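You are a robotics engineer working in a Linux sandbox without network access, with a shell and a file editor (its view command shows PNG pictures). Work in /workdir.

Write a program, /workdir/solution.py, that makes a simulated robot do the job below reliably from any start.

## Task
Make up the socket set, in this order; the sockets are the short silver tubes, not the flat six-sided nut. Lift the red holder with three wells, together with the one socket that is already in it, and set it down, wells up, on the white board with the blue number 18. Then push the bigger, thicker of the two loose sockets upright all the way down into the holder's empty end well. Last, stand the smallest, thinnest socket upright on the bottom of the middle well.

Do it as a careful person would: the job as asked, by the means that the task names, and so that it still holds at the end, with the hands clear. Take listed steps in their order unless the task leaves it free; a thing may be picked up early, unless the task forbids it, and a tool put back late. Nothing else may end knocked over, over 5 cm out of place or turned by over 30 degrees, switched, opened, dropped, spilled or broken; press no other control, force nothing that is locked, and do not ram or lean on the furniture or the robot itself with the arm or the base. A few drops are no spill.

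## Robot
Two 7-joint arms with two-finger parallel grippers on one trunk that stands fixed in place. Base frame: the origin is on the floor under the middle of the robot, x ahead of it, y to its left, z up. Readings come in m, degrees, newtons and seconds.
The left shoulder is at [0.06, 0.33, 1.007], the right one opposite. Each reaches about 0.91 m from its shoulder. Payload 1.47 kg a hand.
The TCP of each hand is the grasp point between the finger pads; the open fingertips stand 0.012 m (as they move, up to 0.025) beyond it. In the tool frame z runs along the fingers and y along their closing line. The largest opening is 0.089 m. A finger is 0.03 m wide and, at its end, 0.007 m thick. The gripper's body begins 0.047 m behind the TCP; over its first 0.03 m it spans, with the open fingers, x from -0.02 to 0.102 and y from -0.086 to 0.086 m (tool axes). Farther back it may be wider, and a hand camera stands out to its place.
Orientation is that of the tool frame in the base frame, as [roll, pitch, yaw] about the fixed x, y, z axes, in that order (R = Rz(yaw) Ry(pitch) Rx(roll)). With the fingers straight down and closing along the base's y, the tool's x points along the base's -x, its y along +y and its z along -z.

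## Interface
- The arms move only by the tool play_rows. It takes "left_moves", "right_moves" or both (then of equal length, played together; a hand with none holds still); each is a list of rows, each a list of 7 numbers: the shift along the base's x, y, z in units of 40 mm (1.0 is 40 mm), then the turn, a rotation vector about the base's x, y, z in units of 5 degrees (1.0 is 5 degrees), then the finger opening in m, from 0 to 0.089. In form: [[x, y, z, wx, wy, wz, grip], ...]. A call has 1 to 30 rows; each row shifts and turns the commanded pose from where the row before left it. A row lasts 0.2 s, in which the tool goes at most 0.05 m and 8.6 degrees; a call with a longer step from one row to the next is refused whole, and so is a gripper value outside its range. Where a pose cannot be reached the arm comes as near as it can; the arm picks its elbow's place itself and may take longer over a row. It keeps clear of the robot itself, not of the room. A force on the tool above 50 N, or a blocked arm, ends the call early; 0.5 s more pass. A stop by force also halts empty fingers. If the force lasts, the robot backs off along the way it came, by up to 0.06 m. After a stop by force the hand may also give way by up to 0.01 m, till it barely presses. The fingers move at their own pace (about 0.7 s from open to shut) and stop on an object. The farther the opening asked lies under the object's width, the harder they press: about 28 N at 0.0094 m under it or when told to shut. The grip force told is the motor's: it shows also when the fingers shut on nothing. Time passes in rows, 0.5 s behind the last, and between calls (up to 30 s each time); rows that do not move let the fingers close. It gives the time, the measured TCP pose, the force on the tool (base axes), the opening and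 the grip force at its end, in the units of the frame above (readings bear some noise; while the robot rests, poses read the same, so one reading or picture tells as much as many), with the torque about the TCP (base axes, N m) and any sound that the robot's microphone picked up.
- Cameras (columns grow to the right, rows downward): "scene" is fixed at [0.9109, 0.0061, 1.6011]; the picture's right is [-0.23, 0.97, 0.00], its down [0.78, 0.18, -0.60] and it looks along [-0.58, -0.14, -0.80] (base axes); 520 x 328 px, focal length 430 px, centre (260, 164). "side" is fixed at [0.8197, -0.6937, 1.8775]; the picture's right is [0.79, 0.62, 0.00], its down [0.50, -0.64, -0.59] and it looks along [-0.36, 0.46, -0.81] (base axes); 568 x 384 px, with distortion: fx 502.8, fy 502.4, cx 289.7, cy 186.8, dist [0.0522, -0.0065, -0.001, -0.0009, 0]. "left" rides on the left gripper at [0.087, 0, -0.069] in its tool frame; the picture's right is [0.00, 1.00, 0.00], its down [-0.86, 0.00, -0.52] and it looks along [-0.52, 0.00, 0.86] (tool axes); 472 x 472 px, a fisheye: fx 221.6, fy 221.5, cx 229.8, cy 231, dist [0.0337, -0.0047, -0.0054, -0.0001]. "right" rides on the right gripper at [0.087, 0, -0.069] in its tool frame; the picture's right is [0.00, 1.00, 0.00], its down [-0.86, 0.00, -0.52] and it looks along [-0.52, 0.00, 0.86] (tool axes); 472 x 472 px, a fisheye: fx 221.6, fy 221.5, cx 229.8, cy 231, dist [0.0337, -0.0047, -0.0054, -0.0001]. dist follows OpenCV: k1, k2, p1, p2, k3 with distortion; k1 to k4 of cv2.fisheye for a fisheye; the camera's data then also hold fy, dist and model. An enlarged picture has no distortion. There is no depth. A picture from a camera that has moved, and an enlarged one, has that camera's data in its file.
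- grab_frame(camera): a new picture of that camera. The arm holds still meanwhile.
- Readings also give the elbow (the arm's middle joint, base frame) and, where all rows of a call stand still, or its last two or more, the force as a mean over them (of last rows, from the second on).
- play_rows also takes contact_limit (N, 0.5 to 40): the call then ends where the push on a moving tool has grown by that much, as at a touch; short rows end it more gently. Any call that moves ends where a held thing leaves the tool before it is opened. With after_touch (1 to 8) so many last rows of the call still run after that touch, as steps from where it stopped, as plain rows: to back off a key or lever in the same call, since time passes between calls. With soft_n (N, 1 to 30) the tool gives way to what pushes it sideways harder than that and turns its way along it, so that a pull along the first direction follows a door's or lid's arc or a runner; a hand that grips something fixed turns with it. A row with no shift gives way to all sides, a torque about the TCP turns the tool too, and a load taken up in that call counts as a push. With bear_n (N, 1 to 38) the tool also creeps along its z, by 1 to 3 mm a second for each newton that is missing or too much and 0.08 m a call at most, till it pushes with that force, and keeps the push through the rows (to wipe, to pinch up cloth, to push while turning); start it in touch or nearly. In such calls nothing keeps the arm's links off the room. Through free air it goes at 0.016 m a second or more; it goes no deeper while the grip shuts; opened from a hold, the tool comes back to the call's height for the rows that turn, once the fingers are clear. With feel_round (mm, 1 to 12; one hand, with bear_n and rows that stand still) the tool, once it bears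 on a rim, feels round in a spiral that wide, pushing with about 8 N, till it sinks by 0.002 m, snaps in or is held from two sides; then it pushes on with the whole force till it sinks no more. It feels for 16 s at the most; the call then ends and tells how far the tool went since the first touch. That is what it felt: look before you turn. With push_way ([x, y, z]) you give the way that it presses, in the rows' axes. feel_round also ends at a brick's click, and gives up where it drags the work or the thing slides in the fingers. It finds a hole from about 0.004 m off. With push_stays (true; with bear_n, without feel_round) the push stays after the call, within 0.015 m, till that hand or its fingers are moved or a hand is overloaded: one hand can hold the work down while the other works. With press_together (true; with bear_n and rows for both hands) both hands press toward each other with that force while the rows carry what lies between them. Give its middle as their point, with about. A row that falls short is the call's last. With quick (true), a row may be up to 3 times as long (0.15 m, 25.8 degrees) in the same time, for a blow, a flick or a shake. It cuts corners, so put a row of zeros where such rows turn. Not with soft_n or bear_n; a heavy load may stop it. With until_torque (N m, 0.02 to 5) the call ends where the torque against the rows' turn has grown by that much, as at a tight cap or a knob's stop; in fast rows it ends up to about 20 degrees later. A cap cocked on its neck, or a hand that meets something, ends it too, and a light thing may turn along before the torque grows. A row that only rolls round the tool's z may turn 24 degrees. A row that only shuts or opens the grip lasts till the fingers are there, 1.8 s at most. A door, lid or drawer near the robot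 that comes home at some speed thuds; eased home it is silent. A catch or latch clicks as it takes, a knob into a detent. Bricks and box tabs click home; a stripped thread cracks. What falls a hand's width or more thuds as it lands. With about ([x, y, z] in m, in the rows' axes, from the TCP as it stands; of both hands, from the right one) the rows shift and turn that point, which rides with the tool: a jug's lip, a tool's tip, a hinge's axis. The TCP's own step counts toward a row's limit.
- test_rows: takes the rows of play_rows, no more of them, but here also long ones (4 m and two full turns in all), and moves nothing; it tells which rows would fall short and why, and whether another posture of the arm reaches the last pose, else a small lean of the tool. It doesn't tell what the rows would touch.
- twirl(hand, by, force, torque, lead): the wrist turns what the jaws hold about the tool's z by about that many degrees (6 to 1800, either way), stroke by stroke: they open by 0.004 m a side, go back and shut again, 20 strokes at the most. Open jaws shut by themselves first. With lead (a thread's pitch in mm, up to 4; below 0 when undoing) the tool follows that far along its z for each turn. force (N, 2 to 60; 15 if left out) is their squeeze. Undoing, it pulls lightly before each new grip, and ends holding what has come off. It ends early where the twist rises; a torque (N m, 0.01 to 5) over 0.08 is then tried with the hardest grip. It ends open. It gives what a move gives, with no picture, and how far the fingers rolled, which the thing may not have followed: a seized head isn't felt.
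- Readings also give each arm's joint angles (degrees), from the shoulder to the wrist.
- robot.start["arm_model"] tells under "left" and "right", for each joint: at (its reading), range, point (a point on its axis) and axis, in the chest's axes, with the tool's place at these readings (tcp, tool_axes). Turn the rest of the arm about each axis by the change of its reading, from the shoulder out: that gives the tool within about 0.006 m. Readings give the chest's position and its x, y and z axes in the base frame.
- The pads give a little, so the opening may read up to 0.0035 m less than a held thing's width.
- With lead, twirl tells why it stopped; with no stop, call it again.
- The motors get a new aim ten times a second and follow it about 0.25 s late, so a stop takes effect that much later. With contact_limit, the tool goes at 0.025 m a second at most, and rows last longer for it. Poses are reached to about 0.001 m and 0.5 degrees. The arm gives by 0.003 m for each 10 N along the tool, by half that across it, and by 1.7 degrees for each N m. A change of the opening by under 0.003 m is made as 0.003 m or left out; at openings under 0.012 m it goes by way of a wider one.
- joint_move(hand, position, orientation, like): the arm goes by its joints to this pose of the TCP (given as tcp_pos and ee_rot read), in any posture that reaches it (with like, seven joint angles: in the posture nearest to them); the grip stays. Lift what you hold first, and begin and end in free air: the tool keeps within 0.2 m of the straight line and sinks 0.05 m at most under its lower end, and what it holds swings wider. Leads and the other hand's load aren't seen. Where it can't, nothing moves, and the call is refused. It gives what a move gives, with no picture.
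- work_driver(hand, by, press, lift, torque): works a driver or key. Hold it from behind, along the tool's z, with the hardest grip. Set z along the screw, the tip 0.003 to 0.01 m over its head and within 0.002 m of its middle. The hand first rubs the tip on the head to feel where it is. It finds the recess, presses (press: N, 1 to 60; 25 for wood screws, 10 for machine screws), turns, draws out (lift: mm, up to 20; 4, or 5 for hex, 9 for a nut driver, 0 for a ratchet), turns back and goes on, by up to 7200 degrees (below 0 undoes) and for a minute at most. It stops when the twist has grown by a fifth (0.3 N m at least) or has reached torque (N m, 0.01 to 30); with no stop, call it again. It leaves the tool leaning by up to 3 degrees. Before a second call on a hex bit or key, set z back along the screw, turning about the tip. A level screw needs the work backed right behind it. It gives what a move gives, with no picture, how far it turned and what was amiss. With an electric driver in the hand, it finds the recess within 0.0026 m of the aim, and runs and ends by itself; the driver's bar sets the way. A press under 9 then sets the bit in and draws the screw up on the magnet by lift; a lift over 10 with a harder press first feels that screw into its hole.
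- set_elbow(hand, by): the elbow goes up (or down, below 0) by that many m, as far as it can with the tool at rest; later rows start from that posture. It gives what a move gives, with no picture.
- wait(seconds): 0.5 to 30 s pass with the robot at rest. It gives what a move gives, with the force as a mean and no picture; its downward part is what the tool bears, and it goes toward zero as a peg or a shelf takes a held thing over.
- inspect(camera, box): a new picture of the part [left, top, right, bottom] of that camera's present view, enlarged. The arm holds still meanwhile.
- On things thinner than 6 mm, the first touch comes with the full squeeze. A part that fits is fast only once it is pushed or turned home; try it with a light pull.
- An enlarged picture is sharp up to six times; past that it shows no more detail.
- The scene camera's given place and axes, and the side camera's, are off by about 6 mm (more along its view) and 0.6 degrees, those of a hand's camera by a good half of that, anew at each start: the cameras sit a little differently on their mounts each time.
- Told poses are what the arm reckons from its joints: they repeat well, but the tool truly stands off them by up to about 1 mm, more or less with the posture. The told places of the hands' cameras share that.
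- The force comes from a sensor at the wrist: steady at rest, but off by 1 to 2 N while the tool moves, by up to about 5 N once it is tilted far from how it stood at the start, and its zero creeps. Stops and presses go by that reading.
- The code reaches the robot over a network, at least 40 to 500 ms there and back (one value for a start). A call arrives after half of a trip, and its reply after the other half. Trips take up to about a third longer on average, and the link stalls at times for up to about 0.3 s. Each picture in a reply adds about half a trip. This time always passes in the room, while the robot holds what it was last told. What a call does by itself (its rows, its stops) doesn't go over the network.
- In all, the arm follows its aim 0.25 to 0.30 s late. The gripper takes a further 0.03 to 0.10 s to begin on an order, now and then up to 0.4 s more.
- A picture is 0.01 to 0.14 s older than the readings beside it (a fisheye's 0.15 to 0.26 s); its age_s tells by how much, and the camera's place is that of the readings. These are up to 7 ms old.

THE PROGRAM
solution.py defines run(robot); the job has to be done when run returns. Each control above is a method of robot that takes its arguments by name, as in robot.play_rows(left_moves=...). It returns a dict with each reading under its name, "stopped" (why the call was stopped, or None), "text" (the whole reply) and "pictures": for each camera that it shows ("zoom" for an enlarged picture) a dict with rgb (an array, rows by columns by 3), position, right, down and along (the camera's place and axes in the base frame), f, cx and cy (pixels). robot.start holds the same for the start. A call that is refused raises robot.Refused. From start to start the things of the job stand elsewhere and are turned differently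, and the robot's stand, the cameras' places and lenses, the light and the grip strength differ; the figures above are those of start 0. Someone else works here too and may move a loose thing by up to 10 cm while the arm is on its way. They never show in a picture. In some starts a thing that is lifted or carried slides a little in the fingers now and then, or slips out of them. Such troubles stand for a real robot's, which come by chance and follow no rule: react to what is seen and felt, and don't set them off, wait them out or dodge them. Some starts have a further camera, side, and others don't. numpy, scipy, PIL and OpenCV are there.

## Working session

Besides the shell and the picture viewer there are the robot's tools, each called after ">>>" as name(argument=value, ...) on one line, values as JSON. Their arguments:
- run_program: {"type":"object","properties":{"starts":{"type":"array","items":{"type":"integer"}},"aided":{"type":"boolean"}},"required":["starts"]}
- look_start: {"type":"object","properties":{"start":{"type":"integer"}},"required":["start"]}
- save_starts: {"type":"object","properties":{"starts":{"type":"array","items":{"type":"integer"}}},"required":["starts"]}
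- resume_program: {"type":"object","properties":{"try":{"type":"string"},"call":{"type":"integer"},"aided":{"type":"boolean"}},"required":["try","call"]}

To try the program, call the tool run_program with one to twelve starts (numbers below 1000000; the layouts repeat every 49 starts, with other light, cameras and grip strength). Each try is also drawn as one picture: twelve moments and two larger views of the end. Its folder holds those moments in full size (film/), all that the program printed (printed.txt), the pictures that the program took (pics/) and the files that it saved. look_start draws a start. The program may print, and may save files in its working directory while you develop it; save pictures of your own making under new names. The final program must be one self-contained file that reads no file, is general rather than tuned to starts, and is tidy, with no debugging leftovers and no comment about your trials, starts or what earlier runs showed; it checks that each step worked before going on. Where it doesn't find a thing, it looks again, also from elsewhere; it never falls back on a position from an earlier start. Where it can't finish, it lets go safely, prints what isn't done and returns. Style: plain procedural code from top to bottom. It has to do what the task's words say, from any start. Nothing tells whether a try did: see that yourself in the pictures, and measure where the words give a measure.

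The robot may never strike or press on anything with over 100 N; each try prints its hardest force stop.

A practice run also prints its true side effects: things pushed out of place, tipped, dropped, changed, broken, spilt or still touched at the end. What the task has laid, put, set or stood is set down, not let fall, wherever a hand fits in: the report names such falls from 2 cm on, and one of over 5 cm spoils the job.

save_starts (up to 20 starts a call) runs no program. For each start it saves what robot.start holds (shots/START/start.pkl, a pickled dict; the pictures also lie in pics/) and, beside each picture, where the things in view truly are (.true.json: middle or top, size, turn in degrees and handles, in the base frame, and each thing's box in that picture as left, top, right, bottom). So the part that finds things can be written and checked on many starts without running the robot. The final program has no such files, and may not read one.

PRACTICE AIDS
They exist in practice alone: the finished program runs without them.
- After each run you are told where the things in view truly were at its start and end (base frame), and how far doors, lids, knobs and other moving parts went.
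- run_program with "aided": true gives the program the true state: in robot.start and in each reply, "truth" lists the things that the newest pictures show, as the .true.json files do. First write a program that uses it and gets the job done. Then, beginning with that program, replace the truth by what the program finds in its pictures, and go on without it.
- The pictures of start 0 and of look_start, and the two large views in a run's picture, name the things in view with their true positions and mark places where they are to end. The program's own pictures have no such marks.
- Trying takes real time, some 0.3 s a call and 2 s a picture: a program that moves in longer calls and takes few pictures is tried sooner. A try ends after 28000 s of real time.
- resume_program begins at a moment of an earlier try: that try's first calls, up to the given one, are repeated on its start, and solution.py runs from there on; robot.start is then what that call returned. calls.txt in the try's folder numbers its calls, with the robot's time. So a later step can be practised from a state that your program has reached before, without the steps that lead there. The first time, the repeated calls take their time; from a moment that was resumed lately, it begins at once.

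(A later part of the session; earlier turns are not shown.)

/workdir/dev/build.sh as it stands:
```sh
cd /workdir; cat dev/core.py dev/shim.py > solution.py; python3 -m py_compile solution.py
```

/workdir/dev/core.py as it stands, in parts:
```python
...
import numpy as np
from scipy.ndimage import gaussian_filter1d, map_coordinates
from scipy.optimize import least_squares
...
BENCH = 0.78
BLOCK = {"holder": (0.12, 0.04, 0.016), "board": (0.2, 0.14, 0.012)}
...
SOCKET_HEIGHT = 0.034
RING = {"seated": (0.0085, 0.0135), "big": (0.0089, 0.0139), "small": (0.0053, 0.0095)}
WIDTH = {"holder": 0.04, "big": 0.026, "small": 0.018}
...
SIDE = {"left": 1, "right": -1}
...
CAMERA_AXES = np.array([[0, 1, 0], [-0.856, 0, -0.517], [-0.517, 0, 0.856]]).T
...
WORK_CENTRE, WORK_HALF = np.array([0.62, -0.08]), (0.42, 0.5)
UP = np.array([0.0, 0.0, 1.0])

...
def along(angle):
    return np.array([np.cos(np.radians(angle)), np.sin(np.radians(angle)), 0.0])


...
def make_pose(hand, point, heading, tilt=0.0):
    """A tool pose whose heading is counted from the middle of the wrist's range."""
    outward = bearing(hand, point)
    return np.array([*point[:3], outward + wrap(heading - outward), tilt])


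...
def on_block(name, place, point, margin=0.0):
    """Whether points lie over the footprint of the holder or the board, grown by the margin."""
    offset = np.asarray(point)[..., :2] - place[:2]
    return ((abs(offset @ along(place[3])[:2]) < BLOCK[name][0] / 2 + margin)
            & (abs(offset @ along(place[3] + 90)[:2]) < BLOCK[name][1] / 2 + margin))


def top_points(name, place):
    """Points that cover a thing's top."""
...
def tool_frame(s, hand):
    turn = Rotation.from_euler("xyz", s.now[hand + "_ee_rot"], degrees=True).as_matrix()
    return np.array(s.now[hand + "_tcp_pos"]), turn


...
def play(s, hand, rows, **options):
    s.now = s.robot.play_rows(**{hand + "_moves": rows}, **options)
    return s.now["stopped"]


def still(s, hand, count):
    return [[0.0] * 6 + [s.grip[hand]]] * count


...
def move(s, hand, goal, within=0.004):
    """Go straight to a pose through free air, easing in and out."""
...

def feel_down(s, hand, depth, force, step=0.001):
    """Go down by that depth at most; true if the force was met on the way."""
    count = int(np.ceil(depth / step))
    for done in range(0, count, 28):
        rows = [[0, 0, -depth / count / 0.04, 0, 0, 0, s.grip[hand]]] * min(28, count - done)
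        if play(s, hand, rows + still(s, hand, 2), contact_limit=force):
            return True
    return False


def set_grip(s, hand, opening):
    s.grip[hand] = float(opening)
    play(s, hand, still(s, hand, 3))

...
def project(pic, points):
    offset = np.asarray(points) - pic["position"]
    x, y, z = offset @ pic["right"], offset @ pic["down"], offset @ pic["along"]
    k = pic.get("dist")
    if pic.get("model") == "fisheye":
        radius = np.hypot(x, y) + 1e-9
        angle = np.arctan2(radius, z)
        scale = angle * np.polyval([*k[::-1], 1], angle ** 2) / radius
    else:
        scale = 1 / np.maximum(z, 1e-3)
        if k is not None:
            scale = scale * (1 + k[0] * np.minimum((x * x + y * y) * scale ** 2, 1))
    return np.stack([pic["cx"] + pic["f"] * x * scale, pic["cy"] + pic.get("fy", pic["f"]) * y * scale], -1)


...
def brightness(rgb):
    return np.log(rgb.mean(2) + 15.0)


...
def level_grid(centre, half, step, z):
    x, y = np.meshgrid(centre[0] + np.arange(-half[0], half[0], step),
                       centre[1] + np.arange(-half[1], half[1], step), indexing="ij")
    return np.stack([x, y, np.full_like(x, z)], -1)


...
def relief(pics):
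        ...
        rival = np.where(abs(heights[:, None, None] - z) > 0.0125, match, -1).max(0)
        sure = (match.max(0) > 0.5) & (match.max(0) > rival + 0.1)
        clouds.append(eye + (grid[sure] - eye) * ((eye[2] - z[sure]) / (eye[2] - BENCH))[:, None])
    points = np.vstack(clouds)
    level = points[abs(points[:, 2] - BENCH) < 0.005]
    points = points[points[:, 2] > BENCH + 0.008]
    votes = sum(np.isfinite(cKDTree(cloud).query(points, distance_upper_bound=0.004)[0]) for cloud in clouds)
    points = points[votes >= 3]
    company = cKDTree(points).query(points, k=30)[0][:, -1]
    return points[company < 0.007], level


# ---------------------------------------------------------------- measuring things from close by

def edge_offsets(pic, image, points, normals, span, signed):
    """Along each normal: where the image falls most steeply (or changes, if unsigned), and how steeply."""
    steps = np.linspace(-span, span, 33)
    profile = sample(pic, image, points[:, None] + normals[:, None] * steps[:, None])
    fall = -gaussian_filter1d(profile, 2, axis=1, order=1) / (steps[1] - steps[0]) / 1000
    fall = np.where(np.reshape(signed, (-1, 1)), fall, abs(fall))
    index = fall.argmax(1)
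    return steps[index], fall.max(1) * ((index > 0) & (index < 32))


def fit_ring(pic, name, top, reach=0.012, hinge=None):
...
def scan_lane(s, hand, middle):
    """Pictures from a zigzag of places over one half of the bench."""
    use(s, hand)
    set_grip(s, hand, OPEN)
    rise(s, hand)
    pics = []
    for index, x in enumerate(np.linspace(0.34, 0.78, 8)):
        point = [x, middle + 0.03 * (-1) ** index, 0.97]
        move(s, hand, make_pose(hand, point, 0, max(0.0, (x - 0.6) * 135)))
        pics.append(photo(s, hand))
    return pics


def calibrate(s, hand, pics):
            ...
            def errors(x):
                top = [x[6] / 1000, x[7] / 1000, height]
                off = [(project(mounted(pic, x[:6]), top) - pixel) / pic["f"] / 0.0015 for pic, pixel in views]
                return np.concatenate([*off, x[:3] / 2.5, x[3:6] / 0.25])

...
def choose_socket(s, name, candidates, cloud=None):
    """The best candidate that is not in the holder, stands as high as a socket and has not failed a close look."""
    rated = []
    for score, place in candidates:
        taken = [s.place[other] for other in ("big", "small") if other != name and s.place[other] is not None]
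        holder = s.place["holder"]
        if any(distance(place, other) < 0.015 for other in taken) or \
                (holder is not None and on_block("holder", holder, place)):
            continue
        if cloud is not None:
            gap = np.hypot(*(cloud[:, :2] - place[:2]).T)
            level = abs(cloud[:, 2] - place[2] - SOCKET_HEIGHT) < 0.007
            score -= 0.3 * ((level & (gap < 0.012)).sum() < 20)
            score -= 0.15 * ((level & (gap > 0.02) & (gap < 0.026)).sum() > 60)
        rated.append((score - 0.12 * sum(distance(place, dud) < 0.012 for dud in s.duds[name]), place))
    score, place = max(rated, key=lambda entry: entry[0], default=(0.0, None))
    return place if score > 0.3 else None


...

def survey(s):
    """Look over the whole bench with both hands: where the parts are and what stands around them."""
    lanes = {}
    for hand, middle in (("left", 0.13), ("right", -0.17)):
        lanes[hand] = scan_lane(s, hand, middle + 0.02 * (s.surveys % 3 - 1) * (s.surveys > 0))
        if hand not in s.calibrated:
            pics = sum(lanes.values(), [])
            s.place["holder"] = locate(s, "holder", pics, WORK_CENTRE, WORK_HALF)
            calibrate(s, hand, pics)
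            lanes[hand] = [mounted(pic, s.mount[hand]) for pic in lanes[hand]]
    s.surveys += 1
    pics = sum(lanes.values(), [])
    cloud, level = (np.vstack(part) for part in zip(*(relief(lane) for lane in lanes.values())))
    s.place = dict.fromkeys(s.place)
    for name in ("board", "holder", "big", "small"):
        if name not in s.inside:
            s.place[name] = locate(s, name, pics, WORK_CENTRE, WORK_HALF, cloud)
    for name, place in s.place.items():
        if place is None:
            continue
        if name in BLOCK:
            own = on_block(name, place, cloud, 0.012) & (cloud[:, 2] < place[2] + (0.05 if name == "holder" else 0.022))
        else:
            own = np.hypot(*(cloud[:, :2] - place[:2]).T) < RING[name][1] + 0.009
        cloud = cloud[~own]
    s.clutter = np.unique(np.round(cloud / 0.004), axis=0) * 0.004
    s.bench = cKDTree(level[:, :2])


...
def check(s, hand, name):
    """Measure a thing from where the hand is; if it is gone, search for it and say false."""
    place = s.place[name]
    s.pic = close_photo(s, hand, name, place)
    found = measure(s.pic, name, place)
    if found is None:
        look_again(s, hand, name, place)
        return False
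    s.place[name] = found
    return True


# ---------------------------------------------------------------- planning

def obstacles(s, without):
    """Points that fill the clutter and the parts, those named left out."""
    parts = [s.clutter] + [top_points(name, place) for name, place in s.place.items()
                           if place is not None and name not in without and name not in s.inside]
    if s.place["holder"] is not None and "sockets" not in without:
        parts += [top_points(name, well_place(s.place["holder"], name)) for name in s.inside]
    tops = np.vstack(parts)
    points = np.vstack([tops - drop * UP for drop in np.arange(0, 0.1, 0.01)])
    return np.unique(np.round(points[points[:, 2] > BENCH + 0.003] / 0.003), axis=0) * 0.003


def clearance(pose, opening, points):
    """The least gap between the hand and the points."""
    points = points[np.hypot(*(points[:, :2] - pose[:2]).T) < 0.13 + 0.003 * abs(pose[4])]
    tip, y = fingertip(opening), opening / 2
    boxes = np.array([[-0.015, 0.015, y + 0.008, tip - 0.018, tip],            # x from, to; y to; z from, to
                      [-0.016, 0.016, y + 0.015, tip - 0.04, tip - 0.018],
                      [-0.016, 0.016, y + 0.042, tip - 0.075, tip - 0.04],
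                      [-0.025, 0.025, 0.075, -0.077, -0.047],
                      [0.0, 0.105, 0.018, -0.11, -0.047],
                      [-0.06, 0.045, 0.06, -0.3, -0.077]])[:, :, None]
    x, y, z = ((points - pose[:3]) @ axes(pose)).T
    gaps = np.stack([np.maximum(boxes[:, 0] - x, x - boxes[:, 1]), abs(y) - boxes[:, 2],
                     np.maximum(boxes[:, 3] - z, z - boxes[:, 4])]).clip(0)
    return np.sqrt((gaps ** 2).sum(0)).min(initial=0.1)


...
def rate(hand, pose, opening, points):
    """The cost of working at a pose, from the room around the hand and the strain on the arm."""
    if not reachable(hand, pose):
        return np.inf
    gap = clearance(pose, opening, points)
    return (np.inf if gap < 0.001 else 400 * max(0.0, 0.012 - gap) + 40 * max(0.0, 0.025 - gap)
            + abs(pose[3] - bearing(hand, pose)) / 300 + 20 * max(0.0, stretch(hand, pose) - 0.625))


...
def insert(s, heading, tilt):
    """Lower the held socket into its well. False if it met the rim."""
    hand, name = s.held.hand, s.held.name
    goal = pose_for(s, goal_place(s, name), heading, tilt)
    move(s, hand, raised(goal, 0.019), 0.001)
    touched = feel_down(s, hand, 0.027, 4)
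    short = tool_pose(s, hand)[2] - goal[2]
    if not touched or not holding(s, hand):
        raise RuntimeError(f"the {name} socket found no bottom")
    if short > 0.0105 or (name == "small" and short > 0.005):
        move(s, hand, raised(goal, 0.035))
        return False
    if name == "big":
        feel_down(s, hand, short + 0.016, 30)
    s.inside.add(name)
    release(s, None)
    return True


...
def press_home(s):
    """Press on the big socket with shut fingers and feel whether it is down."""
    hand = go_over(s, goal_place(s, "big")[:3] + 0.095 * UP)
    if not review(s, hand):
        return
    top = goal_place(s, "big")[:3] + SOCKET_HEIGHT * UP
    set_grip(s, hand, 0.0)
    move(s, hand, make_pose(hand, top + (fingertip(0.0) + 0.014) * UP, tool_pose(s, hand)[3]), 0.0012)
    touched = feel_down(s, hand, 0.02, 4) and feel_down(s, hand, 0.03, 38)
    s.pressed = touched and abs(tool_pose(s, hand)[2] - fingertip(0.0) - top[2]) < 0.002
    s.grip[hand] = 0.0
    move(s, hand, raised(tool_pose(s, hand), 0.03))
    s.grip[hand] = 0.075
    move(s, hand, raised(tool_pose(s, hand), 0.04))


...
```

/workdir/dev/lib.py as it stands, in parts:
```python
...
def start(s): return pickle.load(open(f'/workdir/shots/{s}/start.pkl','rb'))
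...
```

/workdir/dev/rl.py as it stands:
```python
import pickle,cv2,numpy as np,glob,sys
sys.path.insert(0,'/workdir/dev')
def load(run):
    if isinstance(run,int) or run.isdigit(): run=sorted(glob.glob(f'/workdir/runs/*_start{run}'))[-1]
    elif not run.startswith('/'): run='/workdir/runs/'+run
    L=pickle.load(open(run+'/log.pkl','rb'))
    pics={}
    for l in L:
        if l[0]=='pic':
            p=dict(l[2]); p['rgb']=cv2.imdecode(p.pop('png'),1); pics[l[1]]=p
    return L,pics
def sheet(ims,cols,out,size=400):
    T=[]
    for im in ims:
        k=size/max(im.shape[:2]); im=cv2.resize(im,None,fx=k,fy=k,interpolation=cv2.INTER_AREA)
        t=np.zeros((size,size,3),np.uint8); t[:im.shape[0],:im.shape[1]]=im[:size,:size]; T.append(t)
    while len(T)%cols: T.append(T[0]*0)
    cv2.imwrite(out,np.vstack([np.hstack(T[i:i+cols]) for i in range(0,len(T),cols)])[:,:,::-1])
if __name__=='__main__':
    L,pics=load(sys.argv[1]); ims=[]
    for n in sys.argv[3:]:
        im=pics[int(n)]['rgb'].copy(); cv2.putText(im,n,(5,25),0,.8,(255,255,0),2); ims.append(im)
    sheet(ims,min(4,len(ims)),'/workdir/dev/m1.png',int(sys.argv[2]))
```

View /workdir/dev/m1.png

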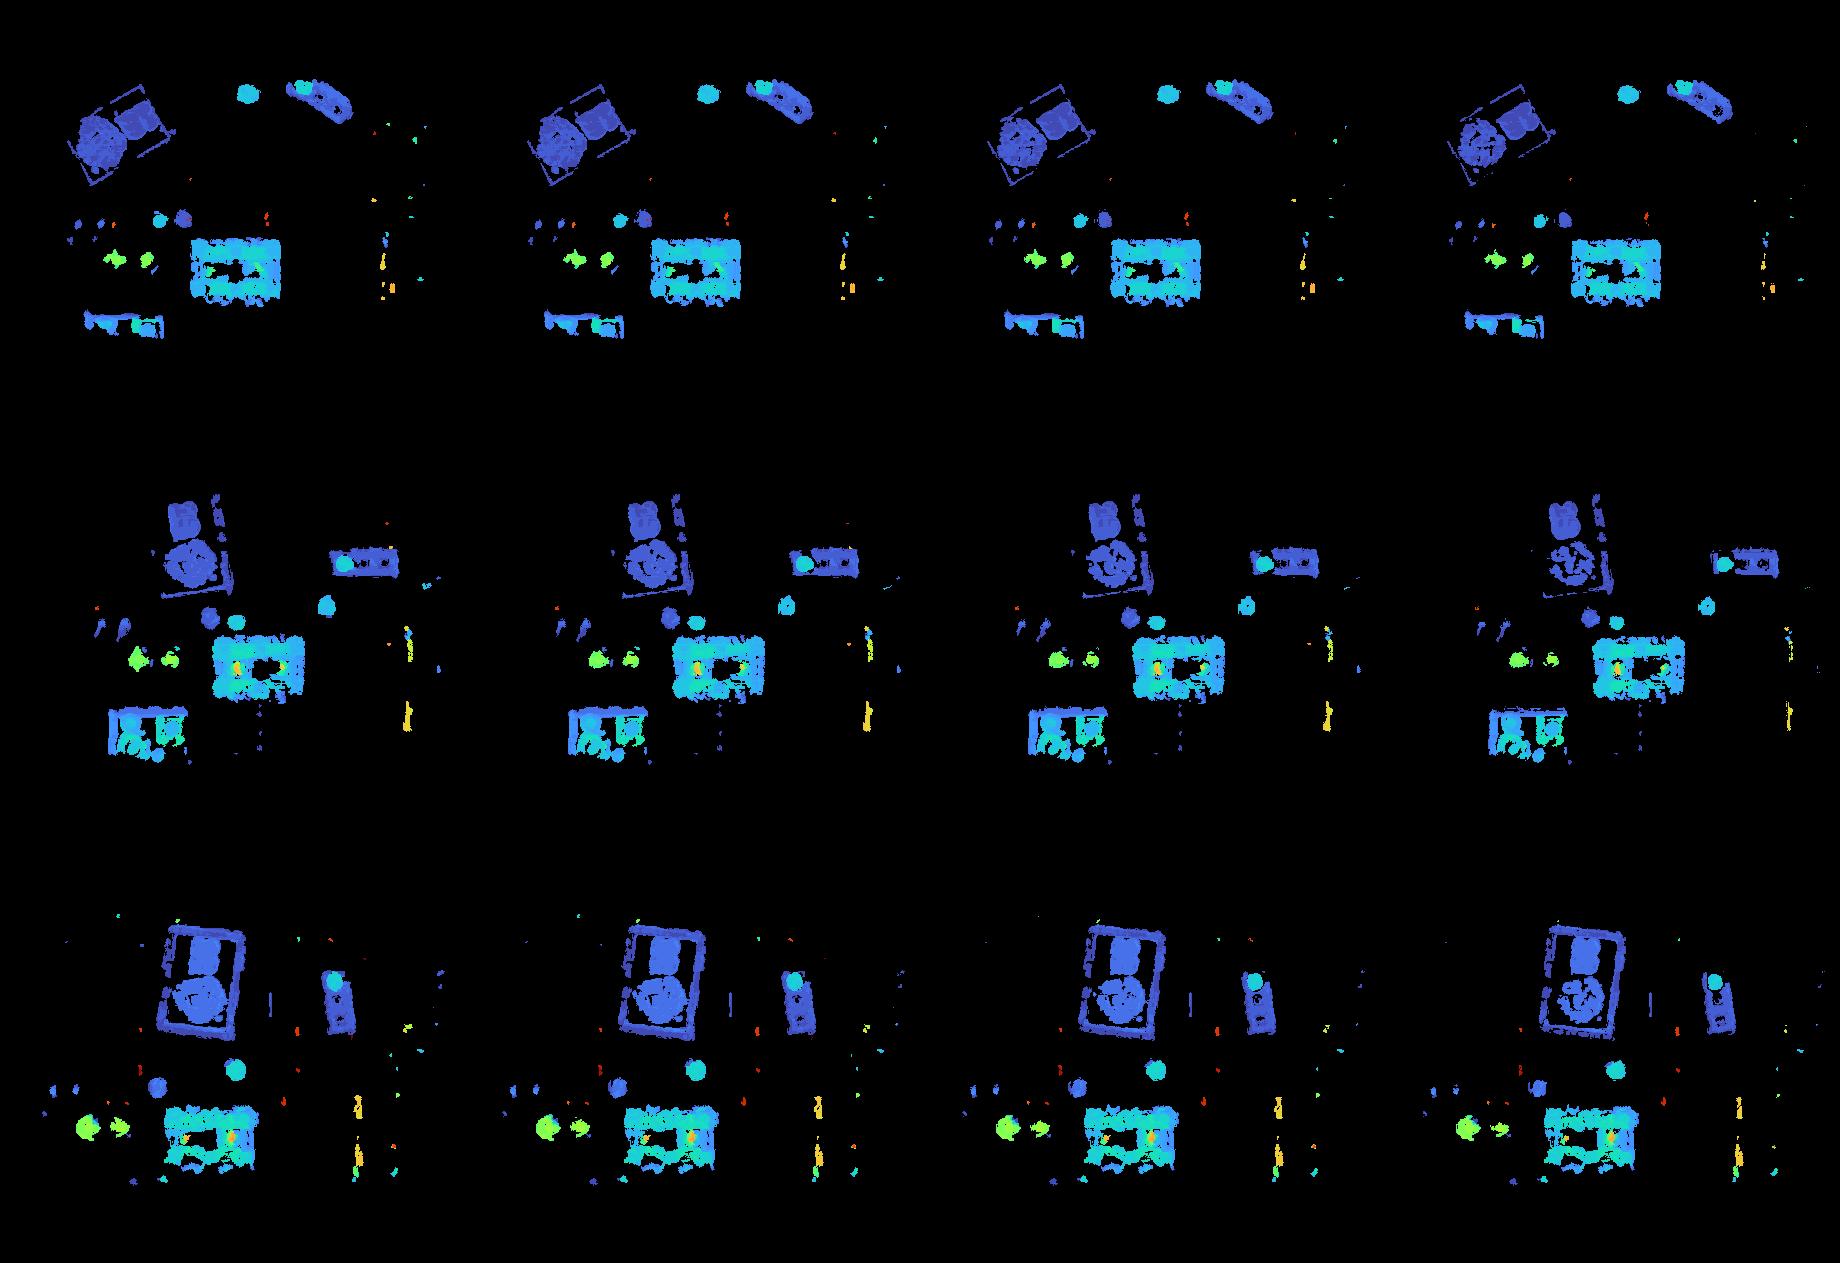

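```bash
cd /workdir/dev
python - <<'EOF'
import re
p='core.py'; t=open(p).read()
def rep(a,b):
    global t
    assert t.count(a)==1,(t.count(a),a)
    t=t.replace(a,b)
rep('''    for index, x in enumerate(np.linspace(0.34, 0.78, 8)):
        point = [x, middle + 0.03 * (-1) ** index, 0.97]
        move(s, hand, make_pose(hand, point, 0, max(0.0, (x - 0.6) * 135)))
''','''    for x, y in LANE:
        move(s, hand, make_pose(hand, [x, middle + y * SIDE[hand], 0.97], 0, max(0.0, (x - 0.6) * 135)))
''')
rep('''UP = np.array''','''LANE = [(0.31, -0.035), (0.36, 0.02), (0.42, -0.015), (0.47, 0.045), (0.53, -0.04), (0.58, 0.01),
        (0.63, 0.05), (0.67, -0.025), (0.72, 0.03), (0.76, -0.01), (0.79, 0.04)]      # uneven, unlike the bench's slots
UP = np.array''')
rep('''    company = cKDTree(points).query(points, k=30)[0][:, -1]
    return points[company < 0.007], level
''','''    company = cKDTree(points).query(points, k=30)[0][:, -1]
    return points[company < 0.007], level


def clutter_map(cloud):
    """The tops of what stands on the bench: specks left out, room added for thin parts on top of large things."""
    grid = level_grid(WORK_CENTRE, np.add(WORK_HALF, 0.1), 0.004, BENCH)
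    cells = np.round((cloud[:, :2] - grid[0, 0, :2]) / 0.004).astype(int).clip(0, np.subtract(grid.shape[:2], 1))
    height = np.zeros(grid.shape[:2])
    np.maximum.at(height, tuple(cells.T), cloud[:, 2] - BENCH)
    patches = label(binary_dilation(height > 0))[0]
    height *= np.bincount(patches[height > 0], minlength=patches.max() + 1)[patches] > 4 + 120 * height
    large = binary_fill_holes(binary_closing(height > 0.02, np.ones((5, 5))))
    height = np.maximum(height, 0.085 * binary_erosion(large, np.ones((19, 19))))
    return (grid + height[..., None] * UP)[height > 0]
''')
rep('from scipy.ndimage import gaussian_filter1d, map_coordinates','from scipy.ndimage import (binary_closing, binary_dilation, binary_erosion, binary_fill_holes,\n                           gaussian_filter1d, label, map_coordinates)')
rep('''    for name, place in s.place.items():
        if place is None:
            continue
        if name in BLOCK:
            own = on_block(name, place, cloud, 0.012) & (cloud[:, 2] < place[2] + (0.05 if name == "holder" else 0.022))
        else:
            own = np.hypot(*(cloud[:, :2] - place[:2]).T) < RING[name][1] + 0.009
        cloud = cloud[~own]
    s.clutter = np.unique(np.round(cloud / 0.004), axis=0) * 0.004
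    s.bench = cKDTree(level[:, :2])
''','''    for name, place in s.place.items():
        if place is not None:
            cloud = without(cloud, name, place)
    s.clutter = clutter_map(cloud)
    s.bench = cKDTree(level[:, :2])
''')
rep('''def survey(s):''','''def without(cloud, name, place):
    """The points that do not belong to this thing or to its blurred outline."""
    if name in BLOCK:
        own = on_block(name, place, cloud, 0.016) & (cloud[:, 2] < place[2] + (0.05 if name == "holder" else 0.022))
    else:
        own = np.hypot(*(cloud[:, :2] - place[:2]).T) < RING[name][1] + 0.01
    return cloud[~own]


def survey(s):''')
rep('''    s.place[name] = found
    return True
''','''    s.place[name] = found
    s.clutter = without(s.clutter, name, found)
    return True
''')
rep('''def obstacles(s, without):
    """Points that fill the clutter and the parts, those named left out."""
    parts = [s.clutter] + [top_points(name, place) for name, place in s.place.items()
                           if place is not None and name not in without and name not in s.inside]
    if s.place["holder"] is not None and "sockets" not in without:''','''def obstacles(s, ignored):
    """Points that fill the clutter and the parts, those named left out."""
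    parts = [s.clutter] + [top_points(name, place) for name, place in s.place.items()
                           if place is not None and name not in ignored and name not in s.inside]
    if s.place["holder"] is not None and "sockets" not in ignored:''')
rep('''def clearance(pose, opening, points):
    """The least gap between the hand and the points."""''','''def clearance(pose, opening, points):
    """The least gap between the hand and the points; below zero, by more the more points lie inside it."""''')
rep('''    return np.sqrt((gaps ** 2).sum(0)).min(initial=0.1)
''','''    gaps = np.sqrt((gaps ** 2).sum(0)).min(0)
    return gaps.min(initial=0.1) - 0.0003 * (gaps == 0).sum()
''')
rep("return (np.inf if gap < 0.001 else 400","return (np.inf if gap < -0.01 else 400")
rep('''            score -= 0.3 * ((level & (gap < 0.012)).sum() < 20)
''','''            score -= ((level & (gap < 0.012)).sum() < 20) * (0.3 if place[0] > LANE[1][0] else 0.1)
''')
rep("return np.concatenate([*off, x[:3] / 2.5, x[3:6] / 0.25])","return np.concatenate([*off, x[:3] @ CAMERA_AXES / [2.5, 2.5, 6], x[3:6] / 0.25])")
open(p,'w').write(t)
EOF
cd .. && sh dev/build.sh
```

```text
(no output)
```

>>> run_program(starts=[0], aided=true)

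```text
start 0: the program ran to its end; ended at 281 s after 136 calls; force stops 0; side effects: none; picture: runs/008_start0/film.png
truly, at the start (base frame, m): socket holder middle [0.415, 0.139, 0.788], turned 145.0 degrees; number board middle [0.487, -0.271, 0.786], turned -60.0 degrees; socket middle [0.408, -0.006, 0.797], turned -176.0 degrees; near socket well top [0.438, 0.172, 0.783], turned 145.0 degrees; socket middle [0.661, -0.182, 0.797], turned 93.0 degrees; middle socket well top [0.415, 0.139, 0.783], turned 145.0 degrees; socket middle [0.392, 0.106, 0.8], turned 145.0 degrees; old spark plug middle [0.76, 0.015, 0.829], turned -90.0 degrees; nut middle [0.66, -0.13, 0.786], turned -90.0 degrees; cylinder head middle [0.76, -0.03, 0.799], turned -90.0 degrees; new spark plug middle [0.76, -0.075, 0.829], turned -90.0 degrees
truly, at the end (base frame, m): socket holder middle [0.492, -0.263, 0.8], turned 100.0 degrees; number board middle [0.487, -0.271, 0.786], turned -60.0 degrees; socket middle [0.532, -0.256, 0.812], turned 153.0 degrees; near socket well top [0.532, -0.256, 0.795], turned 100.0 degrees; socket middle [0.493, -0.262, 0.813], turned 174.0 degrees; middle socket well top [0.492, -0.263, 0.795], turned 100.0 degrees; socket middle [0.453, -0.27, 0.812], turned 100.0 degrees; bolt middle [0.687, -0.308, 0.787], turned 160.0 degrees; bolt middle [0.687, -0.353, 0.787], turned 160.0 degrees; nut middle [0.66, -0.13, 0.786], turned -90.0 degrees; torch battery middle [0.74, -0.27, 0.81], turned -90.0 degrees; torch battery middle [0.74, -0.21, 0.81], turned -90.0 degrees; new spark plug middle [0.76, -0.075, 0.829], turned -90.0 degrees; dry ball bearing middle [0.7, -0.52, 0.787], turned -90.0 degrees; cylinder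 head middle [0.76, -0.03, 0.799], turned -90.0 degrees; battery tester test button middle [0.867, -0.29, 0.811], slid to -0.0 (shut 0.0, open 0.005)
truly, parts that move: crane pump lever turns from 0 (shut) to 40 (open) degrees: -0 at the start, -0 to -0 on the way, -0 at the end; battery tester contact arm turns from 0 (shut) to 100 (open) degrees: 100 at the start, 100 to 100 on the way, 100 at the end; crane boom slides from 0 (shut) to 90 (open) mm: -0 at the start, -0 to -0 on the way, -0 at the end; battery tester test button slides from 0 (shut) to 5 (open) mm: -0 at the start, -0 to -0 on the way, -0 at the end
The socket set is made up.
```

```bash
cd /workdir && sed -n '/places/,$p' runs/008_start0/out.txt | cut -c1-200
```

```text
 126.1  places {'board': '[0.4900 -0.2680 0.7800 120.0]', 'holder': '[0.4180 0.1400 0.7800 56.0]', 'big': '[0.4090 -0.0050 0.7800 0.0000]', 'small': '[0.6630 -0.1810 0.7800 0.0000]'}
 126.1  = plan_grasp(holder) -> (right, 56, 0, True) 
 126.1  > take(holder, (right, 56, 0, True))
 163.5   = fit_block(pic73, holder, [0.4180 0.1400 0.7800 56.0]) -> ([0.4152 0.1398 0.7800 55.0], 0.4688) 
 168.8   #75 right 4 [0.4104, 0.1335, 0.8074] F [0.3, 0.0, 0.4] w 0.0638  
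 168.8   = fit_block(pic76, holder, [0.4152 0.1398 0.7800 55.0]) -> ([0.4151 0.1399 0.7800 55.1], 0.4688) 
 172.0  < take -> True 
 172.0  > deliver((right, 56, 0, True))
 172.0   > carry([0.4826 -0.2698 0.8185 15.0 0.0000], 0.035)
 180.3      truth ('socket holder', 0.04) ([0.49, -0.269, 0.835], 105.0, 0)
 180.3      truth ('socket', 0.025) ([0.451, -0.279, 0.848], 105.0, 0)
 180.3   = fit_block(pic82, board, [0.4900 -0.2680 0.7800 120.0]) -> ([0.4861 -0.2673 0.7800 119.7], 0.5781) 
 180.3   > set_down([0.4861 -0.2673 0.7920 15.0], 15, 0)
 185.6    #84 right 4 [0.4788, -0.2689, 0.8182] F [0.5, -0.1, -0.3] w 0.0399 stopped in row 16 (right hand): the force on the tool changed by as much as was asked; the 
 189.8  > review(right)
 189.8      truth ('socket holder', 0.04) ([0.485, -0.267, 0.8], 105.0, 0)
 189.8      truth ('socket', 0.025) ([0.447, -0.278, 0.812], 105.0, 0)
 189.8   = fit_block(pic88, holder, [0.4861 -0.2673 0.7920 15.0]) -> ([0.4860 -0.2670 0.7920 14.5], 0.4375) 
 189.8   = fit_ring(pic88, seated, [0.4473 -0.2770 0.8290]) -> ([0.4475 -0.2772 0.8289], [-0.0004 -0.0018 1.0000], 0.9167) 
 189.8  < review -> True 
 189.8  = fit_block(pic89, board, [0.4861 -0.2673 0.7800 119.7]) -> ([0.4868 -0.2679 0.7800 119.8], 0.5781) 
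 189.8  = plan_grasp(big) -> (right, 40, 0, True) 
 189.8  > take(big, (right, 40, 0, True))
 196.6   = fit_ring(pic93, big, [0.4090 -0.0050 0.8140]) -> ([0.4094 -0.0047 0.8152], [0.0068 0.0028 1.0000], 0.9375) 
 201.9   #95 right 4 [0.4089, -0.004, 0.8213] F [0.8, -0.2, 0.2] w 0.0445  
 201.9   = fit_ring(pic96, big, [0.4094 -0.0047 0.8140]) -> ([0.4093 -0.0042 0.8145], [0.0009 0.0040 1.0000], 0.875) 
 204.9  < take -> True 
 204.9  > deliver((right, 40, 0, True))
 204.9   > carry([0.5251 -0.2572 0.8365 14.5 0.0000], 0.035)
 210.3      truth ('socket', 0.026) ([0.523, -0.258, 0.847], 159.0, 0)
 210.3   = fit_block(pic101, holder, [0.4860 -0.2670 0.7920 14.5]) -> ([0.4859 -0.2669 0.7920 14.5], 0.3906) 
 210.3   = fit_ring(pic101, big, [0.5247 -0.2575 0.8639], 0.014, [0.2487 -0.9686 0.0017]) -> ([0.5252 -0.2571 0.8643], [0.0008 0.0026 1.0000], 0.7917) 
 210.3   = check_hold(pic101) -> -0.1 
 210.3   > insert(14.52, -0.1)
 215.4    #103 right 4 [0.5245, -0.257, 0.8439] F [0.4, -0.1, 1.1] w 0.0277 stopped in row 15 (right hand): the force on the tool changed by as much as was asked; the 
 221.2    #104 right 30 [0.5288, -0.2561, 0.834] F [-2.7, -0.6, 23.2] w 0.027  
 227.8   < insert -> True 
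 227.8  > press_home()
 229.2   > review(right)
 229.2       truth ('socket holder', 0.04) ([0.487, -0.264, 0.8], 100.0, 0)
 229.2       truth ('socket', 0.026) ([0.527, -0.257, 0.813], 153.0, 0)
 229.2       truth ('socket', 0.025) ([0.448, -0.271, 0.812], 100.0, 0)
 229.2    = fit_block(pic110, holder, [0.4859 -0.2669 0.7920 14.5]) -> ([0.4876 -0.2630 0.7920 9.6], 0.4375) 
 229.2    = fit_ring(pic110, seated, [0.4481 -0.2697 0.8290]) -> ([0.4477 -0.2700 0.8286], [-0.0007 0.0020 1.0000], 1) 
 229.2    = fit_ring(pic110, big, [0.5270 -0.2564 0.8290]) -> ([0.5287 -0.2558 0.8311], [0.0024 0.0029 1.0000], 0.9375) 
 229.2   < review -> True 
 236.4   #113 right 4 [0.5272, -0.2564, 0.8548] F [0.5, -0.4, 0.2] w 0.0 stopped in row 16 (right hand): the force on the tool changed by as much as was asked; the 
 241.5   #114 right 38 [0.533, -0.2555, 0.8546] F [0.4, 0.2, 3.0] w 0.0 stopped in row 23 (right hand): the force on the tool changed by as much as was asked; the 
 244.3  = plan_grasp(small) -> (right, 290, 0, True) 
 244.3  > take(small, (right, 290, 0, True))
 252.4      truth ('socket holder', 0.04) ([0.492, -0.263, 0.8], 100.0, 0)
 252.4      truth ('socket', 0.026) ([0.532, -0.256, 0.812], 153.0, 0)
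 252.4      truth ('socket', 0.025) ([0.453, -0.27, 0.812], 100.0, 0)
 252.4   = fit_ring(pic120, small, [0.6630 -0.1810 0.8140]) -> ([0.6627 -0.1844 0.8174], [0.0006 -0.0053 1.0000], 0.9583) 
 257.5   #122 right 4 [0.6628, -0.1846, 0.8223] F [0.5, -0.2, 0.4] w 0.0357  
 257.5   = fit_ring(pic123, small, [0.6627 -0.1844 0.8140]) -> ([0.6627 -0.1849 0.8162], [-0.0032 -0.0007 1.0000], 0.8125) 
 260.7  < take -> True 
 260.7  > deliver((right, 290, 0, True))
 260.7   > carry([0.4872 -0.2629 0.8364 9.6 0.0000], 0.035)
 268.1      truth ('socket', 0.018) ([0.483, -0.264, 0.848], 173.0, 0)
 268.1   = fit_block(pic129, holder, [0.4876 -0.2630 0.7920 9.6]) -> ([0.4932 -0.2623 0.7920 9.8], 0.4375) 
 268.1   = fit_ring(pic129, small, [0.4875 -0.2638 0.8640], 0.014, [0.1702 -0.9854 -0.0000]) -> ([0.4847 -0.2637 0.8642], [0.0213 0.0124 0.9997], 0.9167) 
 268.1   = check_hold(pic129) -> 0.1 
 268.1   > insert(9.786, 0.1)
 274.8    #131 right 4 [0.4969, -0.2617, 0.8363] F [0.3, 0.1, 0.7] w 0.0201 stopped in row 22 (right hand): the force on the tool changed by as much as was asked; the 
 279.0   < insert -> True 
 279.0  > review(right)
 279.0      truth ('socket', 0.018) ([0.493, -0.262, 0.813], 174.0, 0)
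 279.0   = fit_block(pic135, holder, [0.4932 -0.2623 0.7920 9.8]) -> ([0.4929 -0.2624 0.7920 9.7], 0.4688) 
 279.0   = fit_ring(pic135, small, [0.4929 -0.2624 0.8290]) -> ([0.4974 -0.2614 0.8344], [-0.0014 0.0009 1.0000], 0.9167) 
 279.0   = fit_ring(pic135, seated, [0.4534 -0.2692 0.8290]) -> ([0.4536 -0.2693 0.8290], [0.0000 0.0011 1.0000], 0.9375) 
 279.0   = fit_ring(pic135, big, [0.5323 -0.2557 0.8290]) -> ([0.5336 -0.2553 0.8315], [-0.0088 0.0045 1.0000], 0.875) 
 279.0  < review -> True 
```

View /workdir/runs/008_start0/film.png

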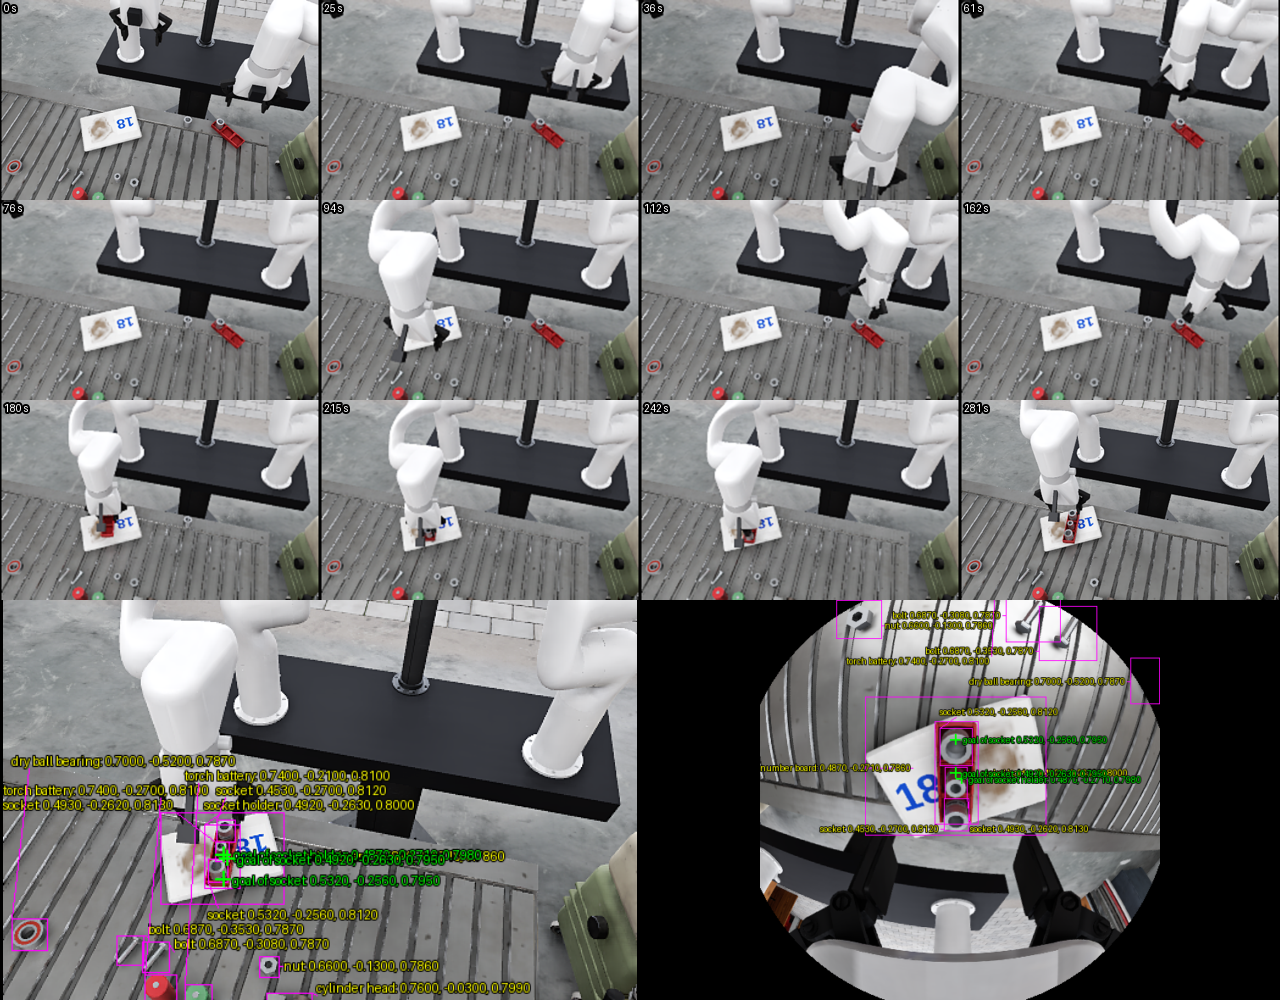

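```bash
cd /workdir/dev && cat > t5.py <<'EOF'
from rl import *
import core as C
from scipy.optimize import least_squares
def radii(pic,name,top,z):
    # slide along the ray to the true height, then fit centre and two radii
    top=pic['position']+(top-pic['position'])*(z-pic['position'][2])/(top[2]-pic['position'][2])
    image=cv2.GaussianBlur(C.brightness(pic['rgb']),(0,0),0.8)
    lin=cv2.GaussianBlur(pic['rgb'].mean(2),(0,0),0.8)/100
    circ=np.array([C.along(a) for a in np.arange(0,360,5)])
    out=[]
    for k,r in enumerate(C.RING[name]):
        sg=-1 if k==0 else 1
        off,steep=C.edge_offsets(pic,image,top+circ*r,circ*sg,0.0012,k==0)
        P=(top+circ*r+circ*sg*off[:,None])[steep>0.05][:,:2]*1000
        x=least_squares(lambda x:np.hypot(*(P-x[:2]).T)-x[2],[*top[:2]*1000,r*1000],loss='cauchy',f_scale=.3).x
        out.append(x.round(2))
    return out
for run in sys.argv[1:]:
  L,pics=load(run)
  for l in L:
    if l[0]=='fit_ring' and len(l[2])==2 and l[3][2]>.7:
        print(run,l[1],l[2][0],*radii(pics[l[1]],l[2][0],l[3][0],l[2][1][2]))
EOF
python t5.py 0; python rl.py 0 400 76 82 96 101 110 123 129 135
```

```text
0 88 seated [ 447.53 -277.14    8.51] [ 447.58 -277.13   13.44]
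0 93 big [408.67  -5.27   9.13] [408.68  -5.27  13.99]
0 96 big [408.76  -4.62   9.08] [408.78  -4.63  13.94]
0 110 seated [ 448.16 -269.91    8.48] [ 448.17 -269.93   13.45]
0 110 big [ 527.28 -256.21    9.16] [ 527.24 -256.24   14.11]
0 120 small [ 661.75 -182.09    5.35] [ 661.77 -182.09    9.88]
0 123 small [ 661.69 -182.09    5.34] [ 661.66 -182.1     9.92]
0 135 small [ 493.92 -262.      5.3 ] [ 493.96 -262.      9.97]
0 135 seated [ 453.61 -269.26    8.52] [ 453.62 -269.28   13.47]
0 135 big [ 532.73 -255.45    9.14] [ 532.69 -255.47   14.08]
```

View /workdir/dev/m1.png

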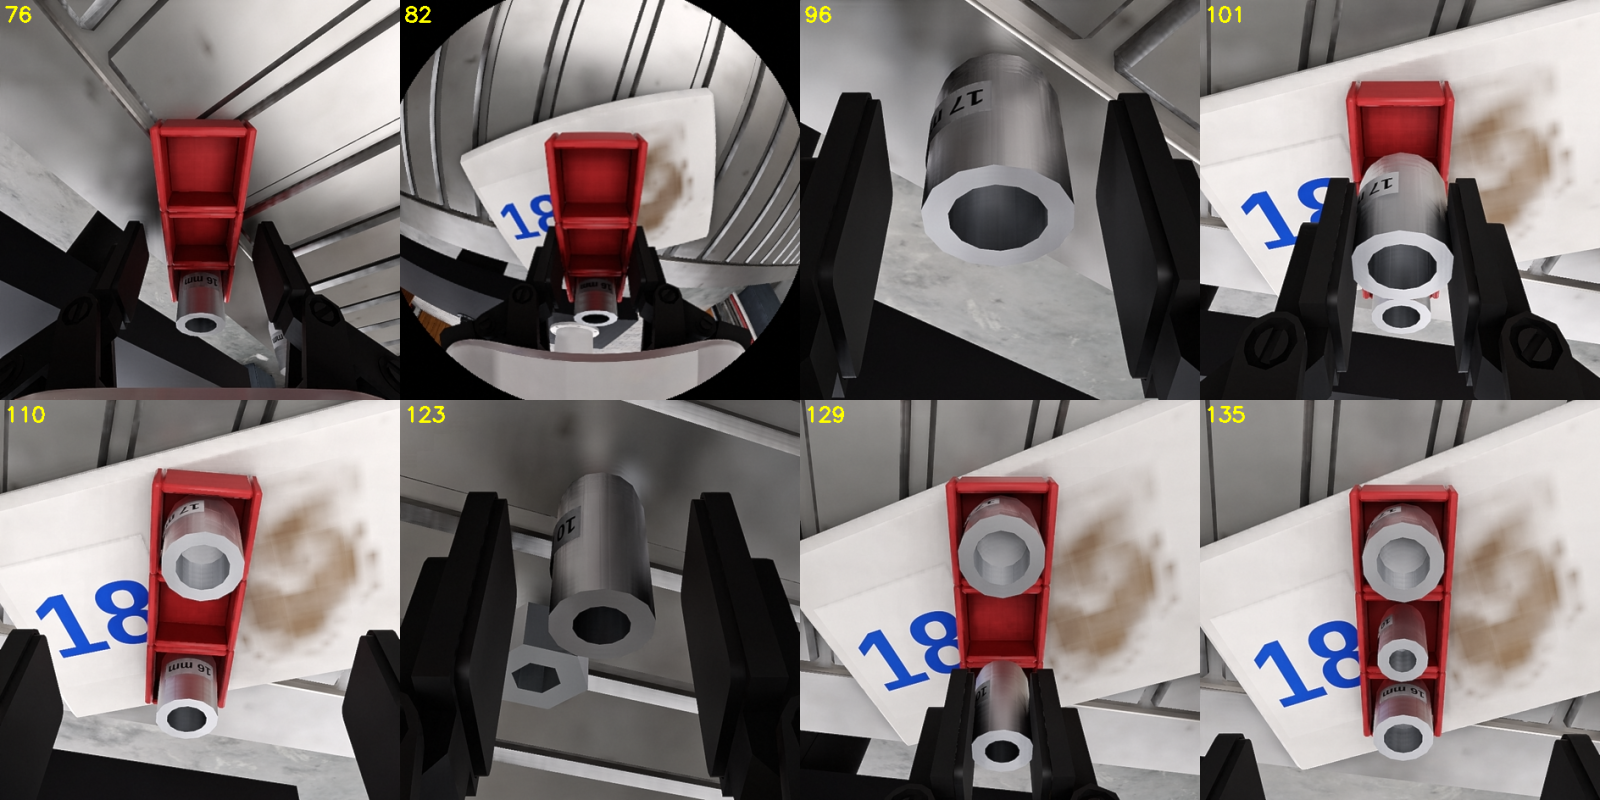

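```bash
cd /workdir/dev && cat > ed.py <<'EOF'
p='/workdir/dev/core.py'; t=open(p).read()
def rep(a,b,n=1):
    global t
    assert t.count(a)==n,(t.count(a),a)
    t=t.replace(a,b)
def fn(name,new):
    """replace a whole top-level function"""
    global t
    i=t.index('\ndef '+name+'(')+1
    import re
    m=re.search(r'\n\n\n(?=\S)',t[i:])
    j=i+m.start() if m else len(t)-1
    t=t[:i]+new.strip('\n')+t[j:]
def save():
    compile(t,p,'exec'); open(p,'w').write(t)
    import os; os.system('cd /workdir && sh dev/build.sh')
EOF
python - <<'EOF'
from ed import *
rep('''"seated": (0.0085, 0.0135), "big": (0.0089, 0.0139), "small": (0.0053, 0.0095)''','''"seated": (0.0085, 0.01345), "big": (0.0091, 0.014), "small": (0.00535, 0.0099)''')
fn('feel_down','''
def feel_down(s, hand, depth, force, step=0.001):
    """Go down by that depth at most; true if the force was met on the way. No push is left on."""
    aim = tool_frame(s, hand)[0][2] - depth
    count = int(np.clip(np.ceil(depth / step), 1, 28))
    rows = [[0, 0, -depth / count / 0.04, 0, 0, 0, s.grip[hand]]] * count
    if play(s, hand, rows + still(s, hand, 2), contact_limit=force):
        return True
    lag = tool_frame(s, hand)[0][2] - aim
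    if lag > 0.003:
        play(s, hand, [[0, 0, lag / 0.04, 0, 0, 0, s.grip[hand]]] + still(s, hand, 2))
    return False
''')
rep("feel_down(s, hand, short + 0.016, 30)","feel_down(s, hand, short + 0.022, 25)")
rep("feel_down(s, hand, 0.03, 38)","feel_down(s, hand, 0.036, 38)")
save()
EOF
cat > /workdir/dev/sm.py <<'EOF'
import sys,glob,re
for a in sys.argv[2:]:
    run=sorted(glob.glob(f'/workdir/runs/*_start{a}'))[-1]
    print('==',run.split('/')[-1])
    for l in open(run+'/out.txt'):
        if re.search(sys.argv[1],l): print(l.rstrip()[:190].replace('stopped in row','row').replace(': the force on the tool changed by as much as was asked; the',''))
EOF
```

```text
(no output)
```

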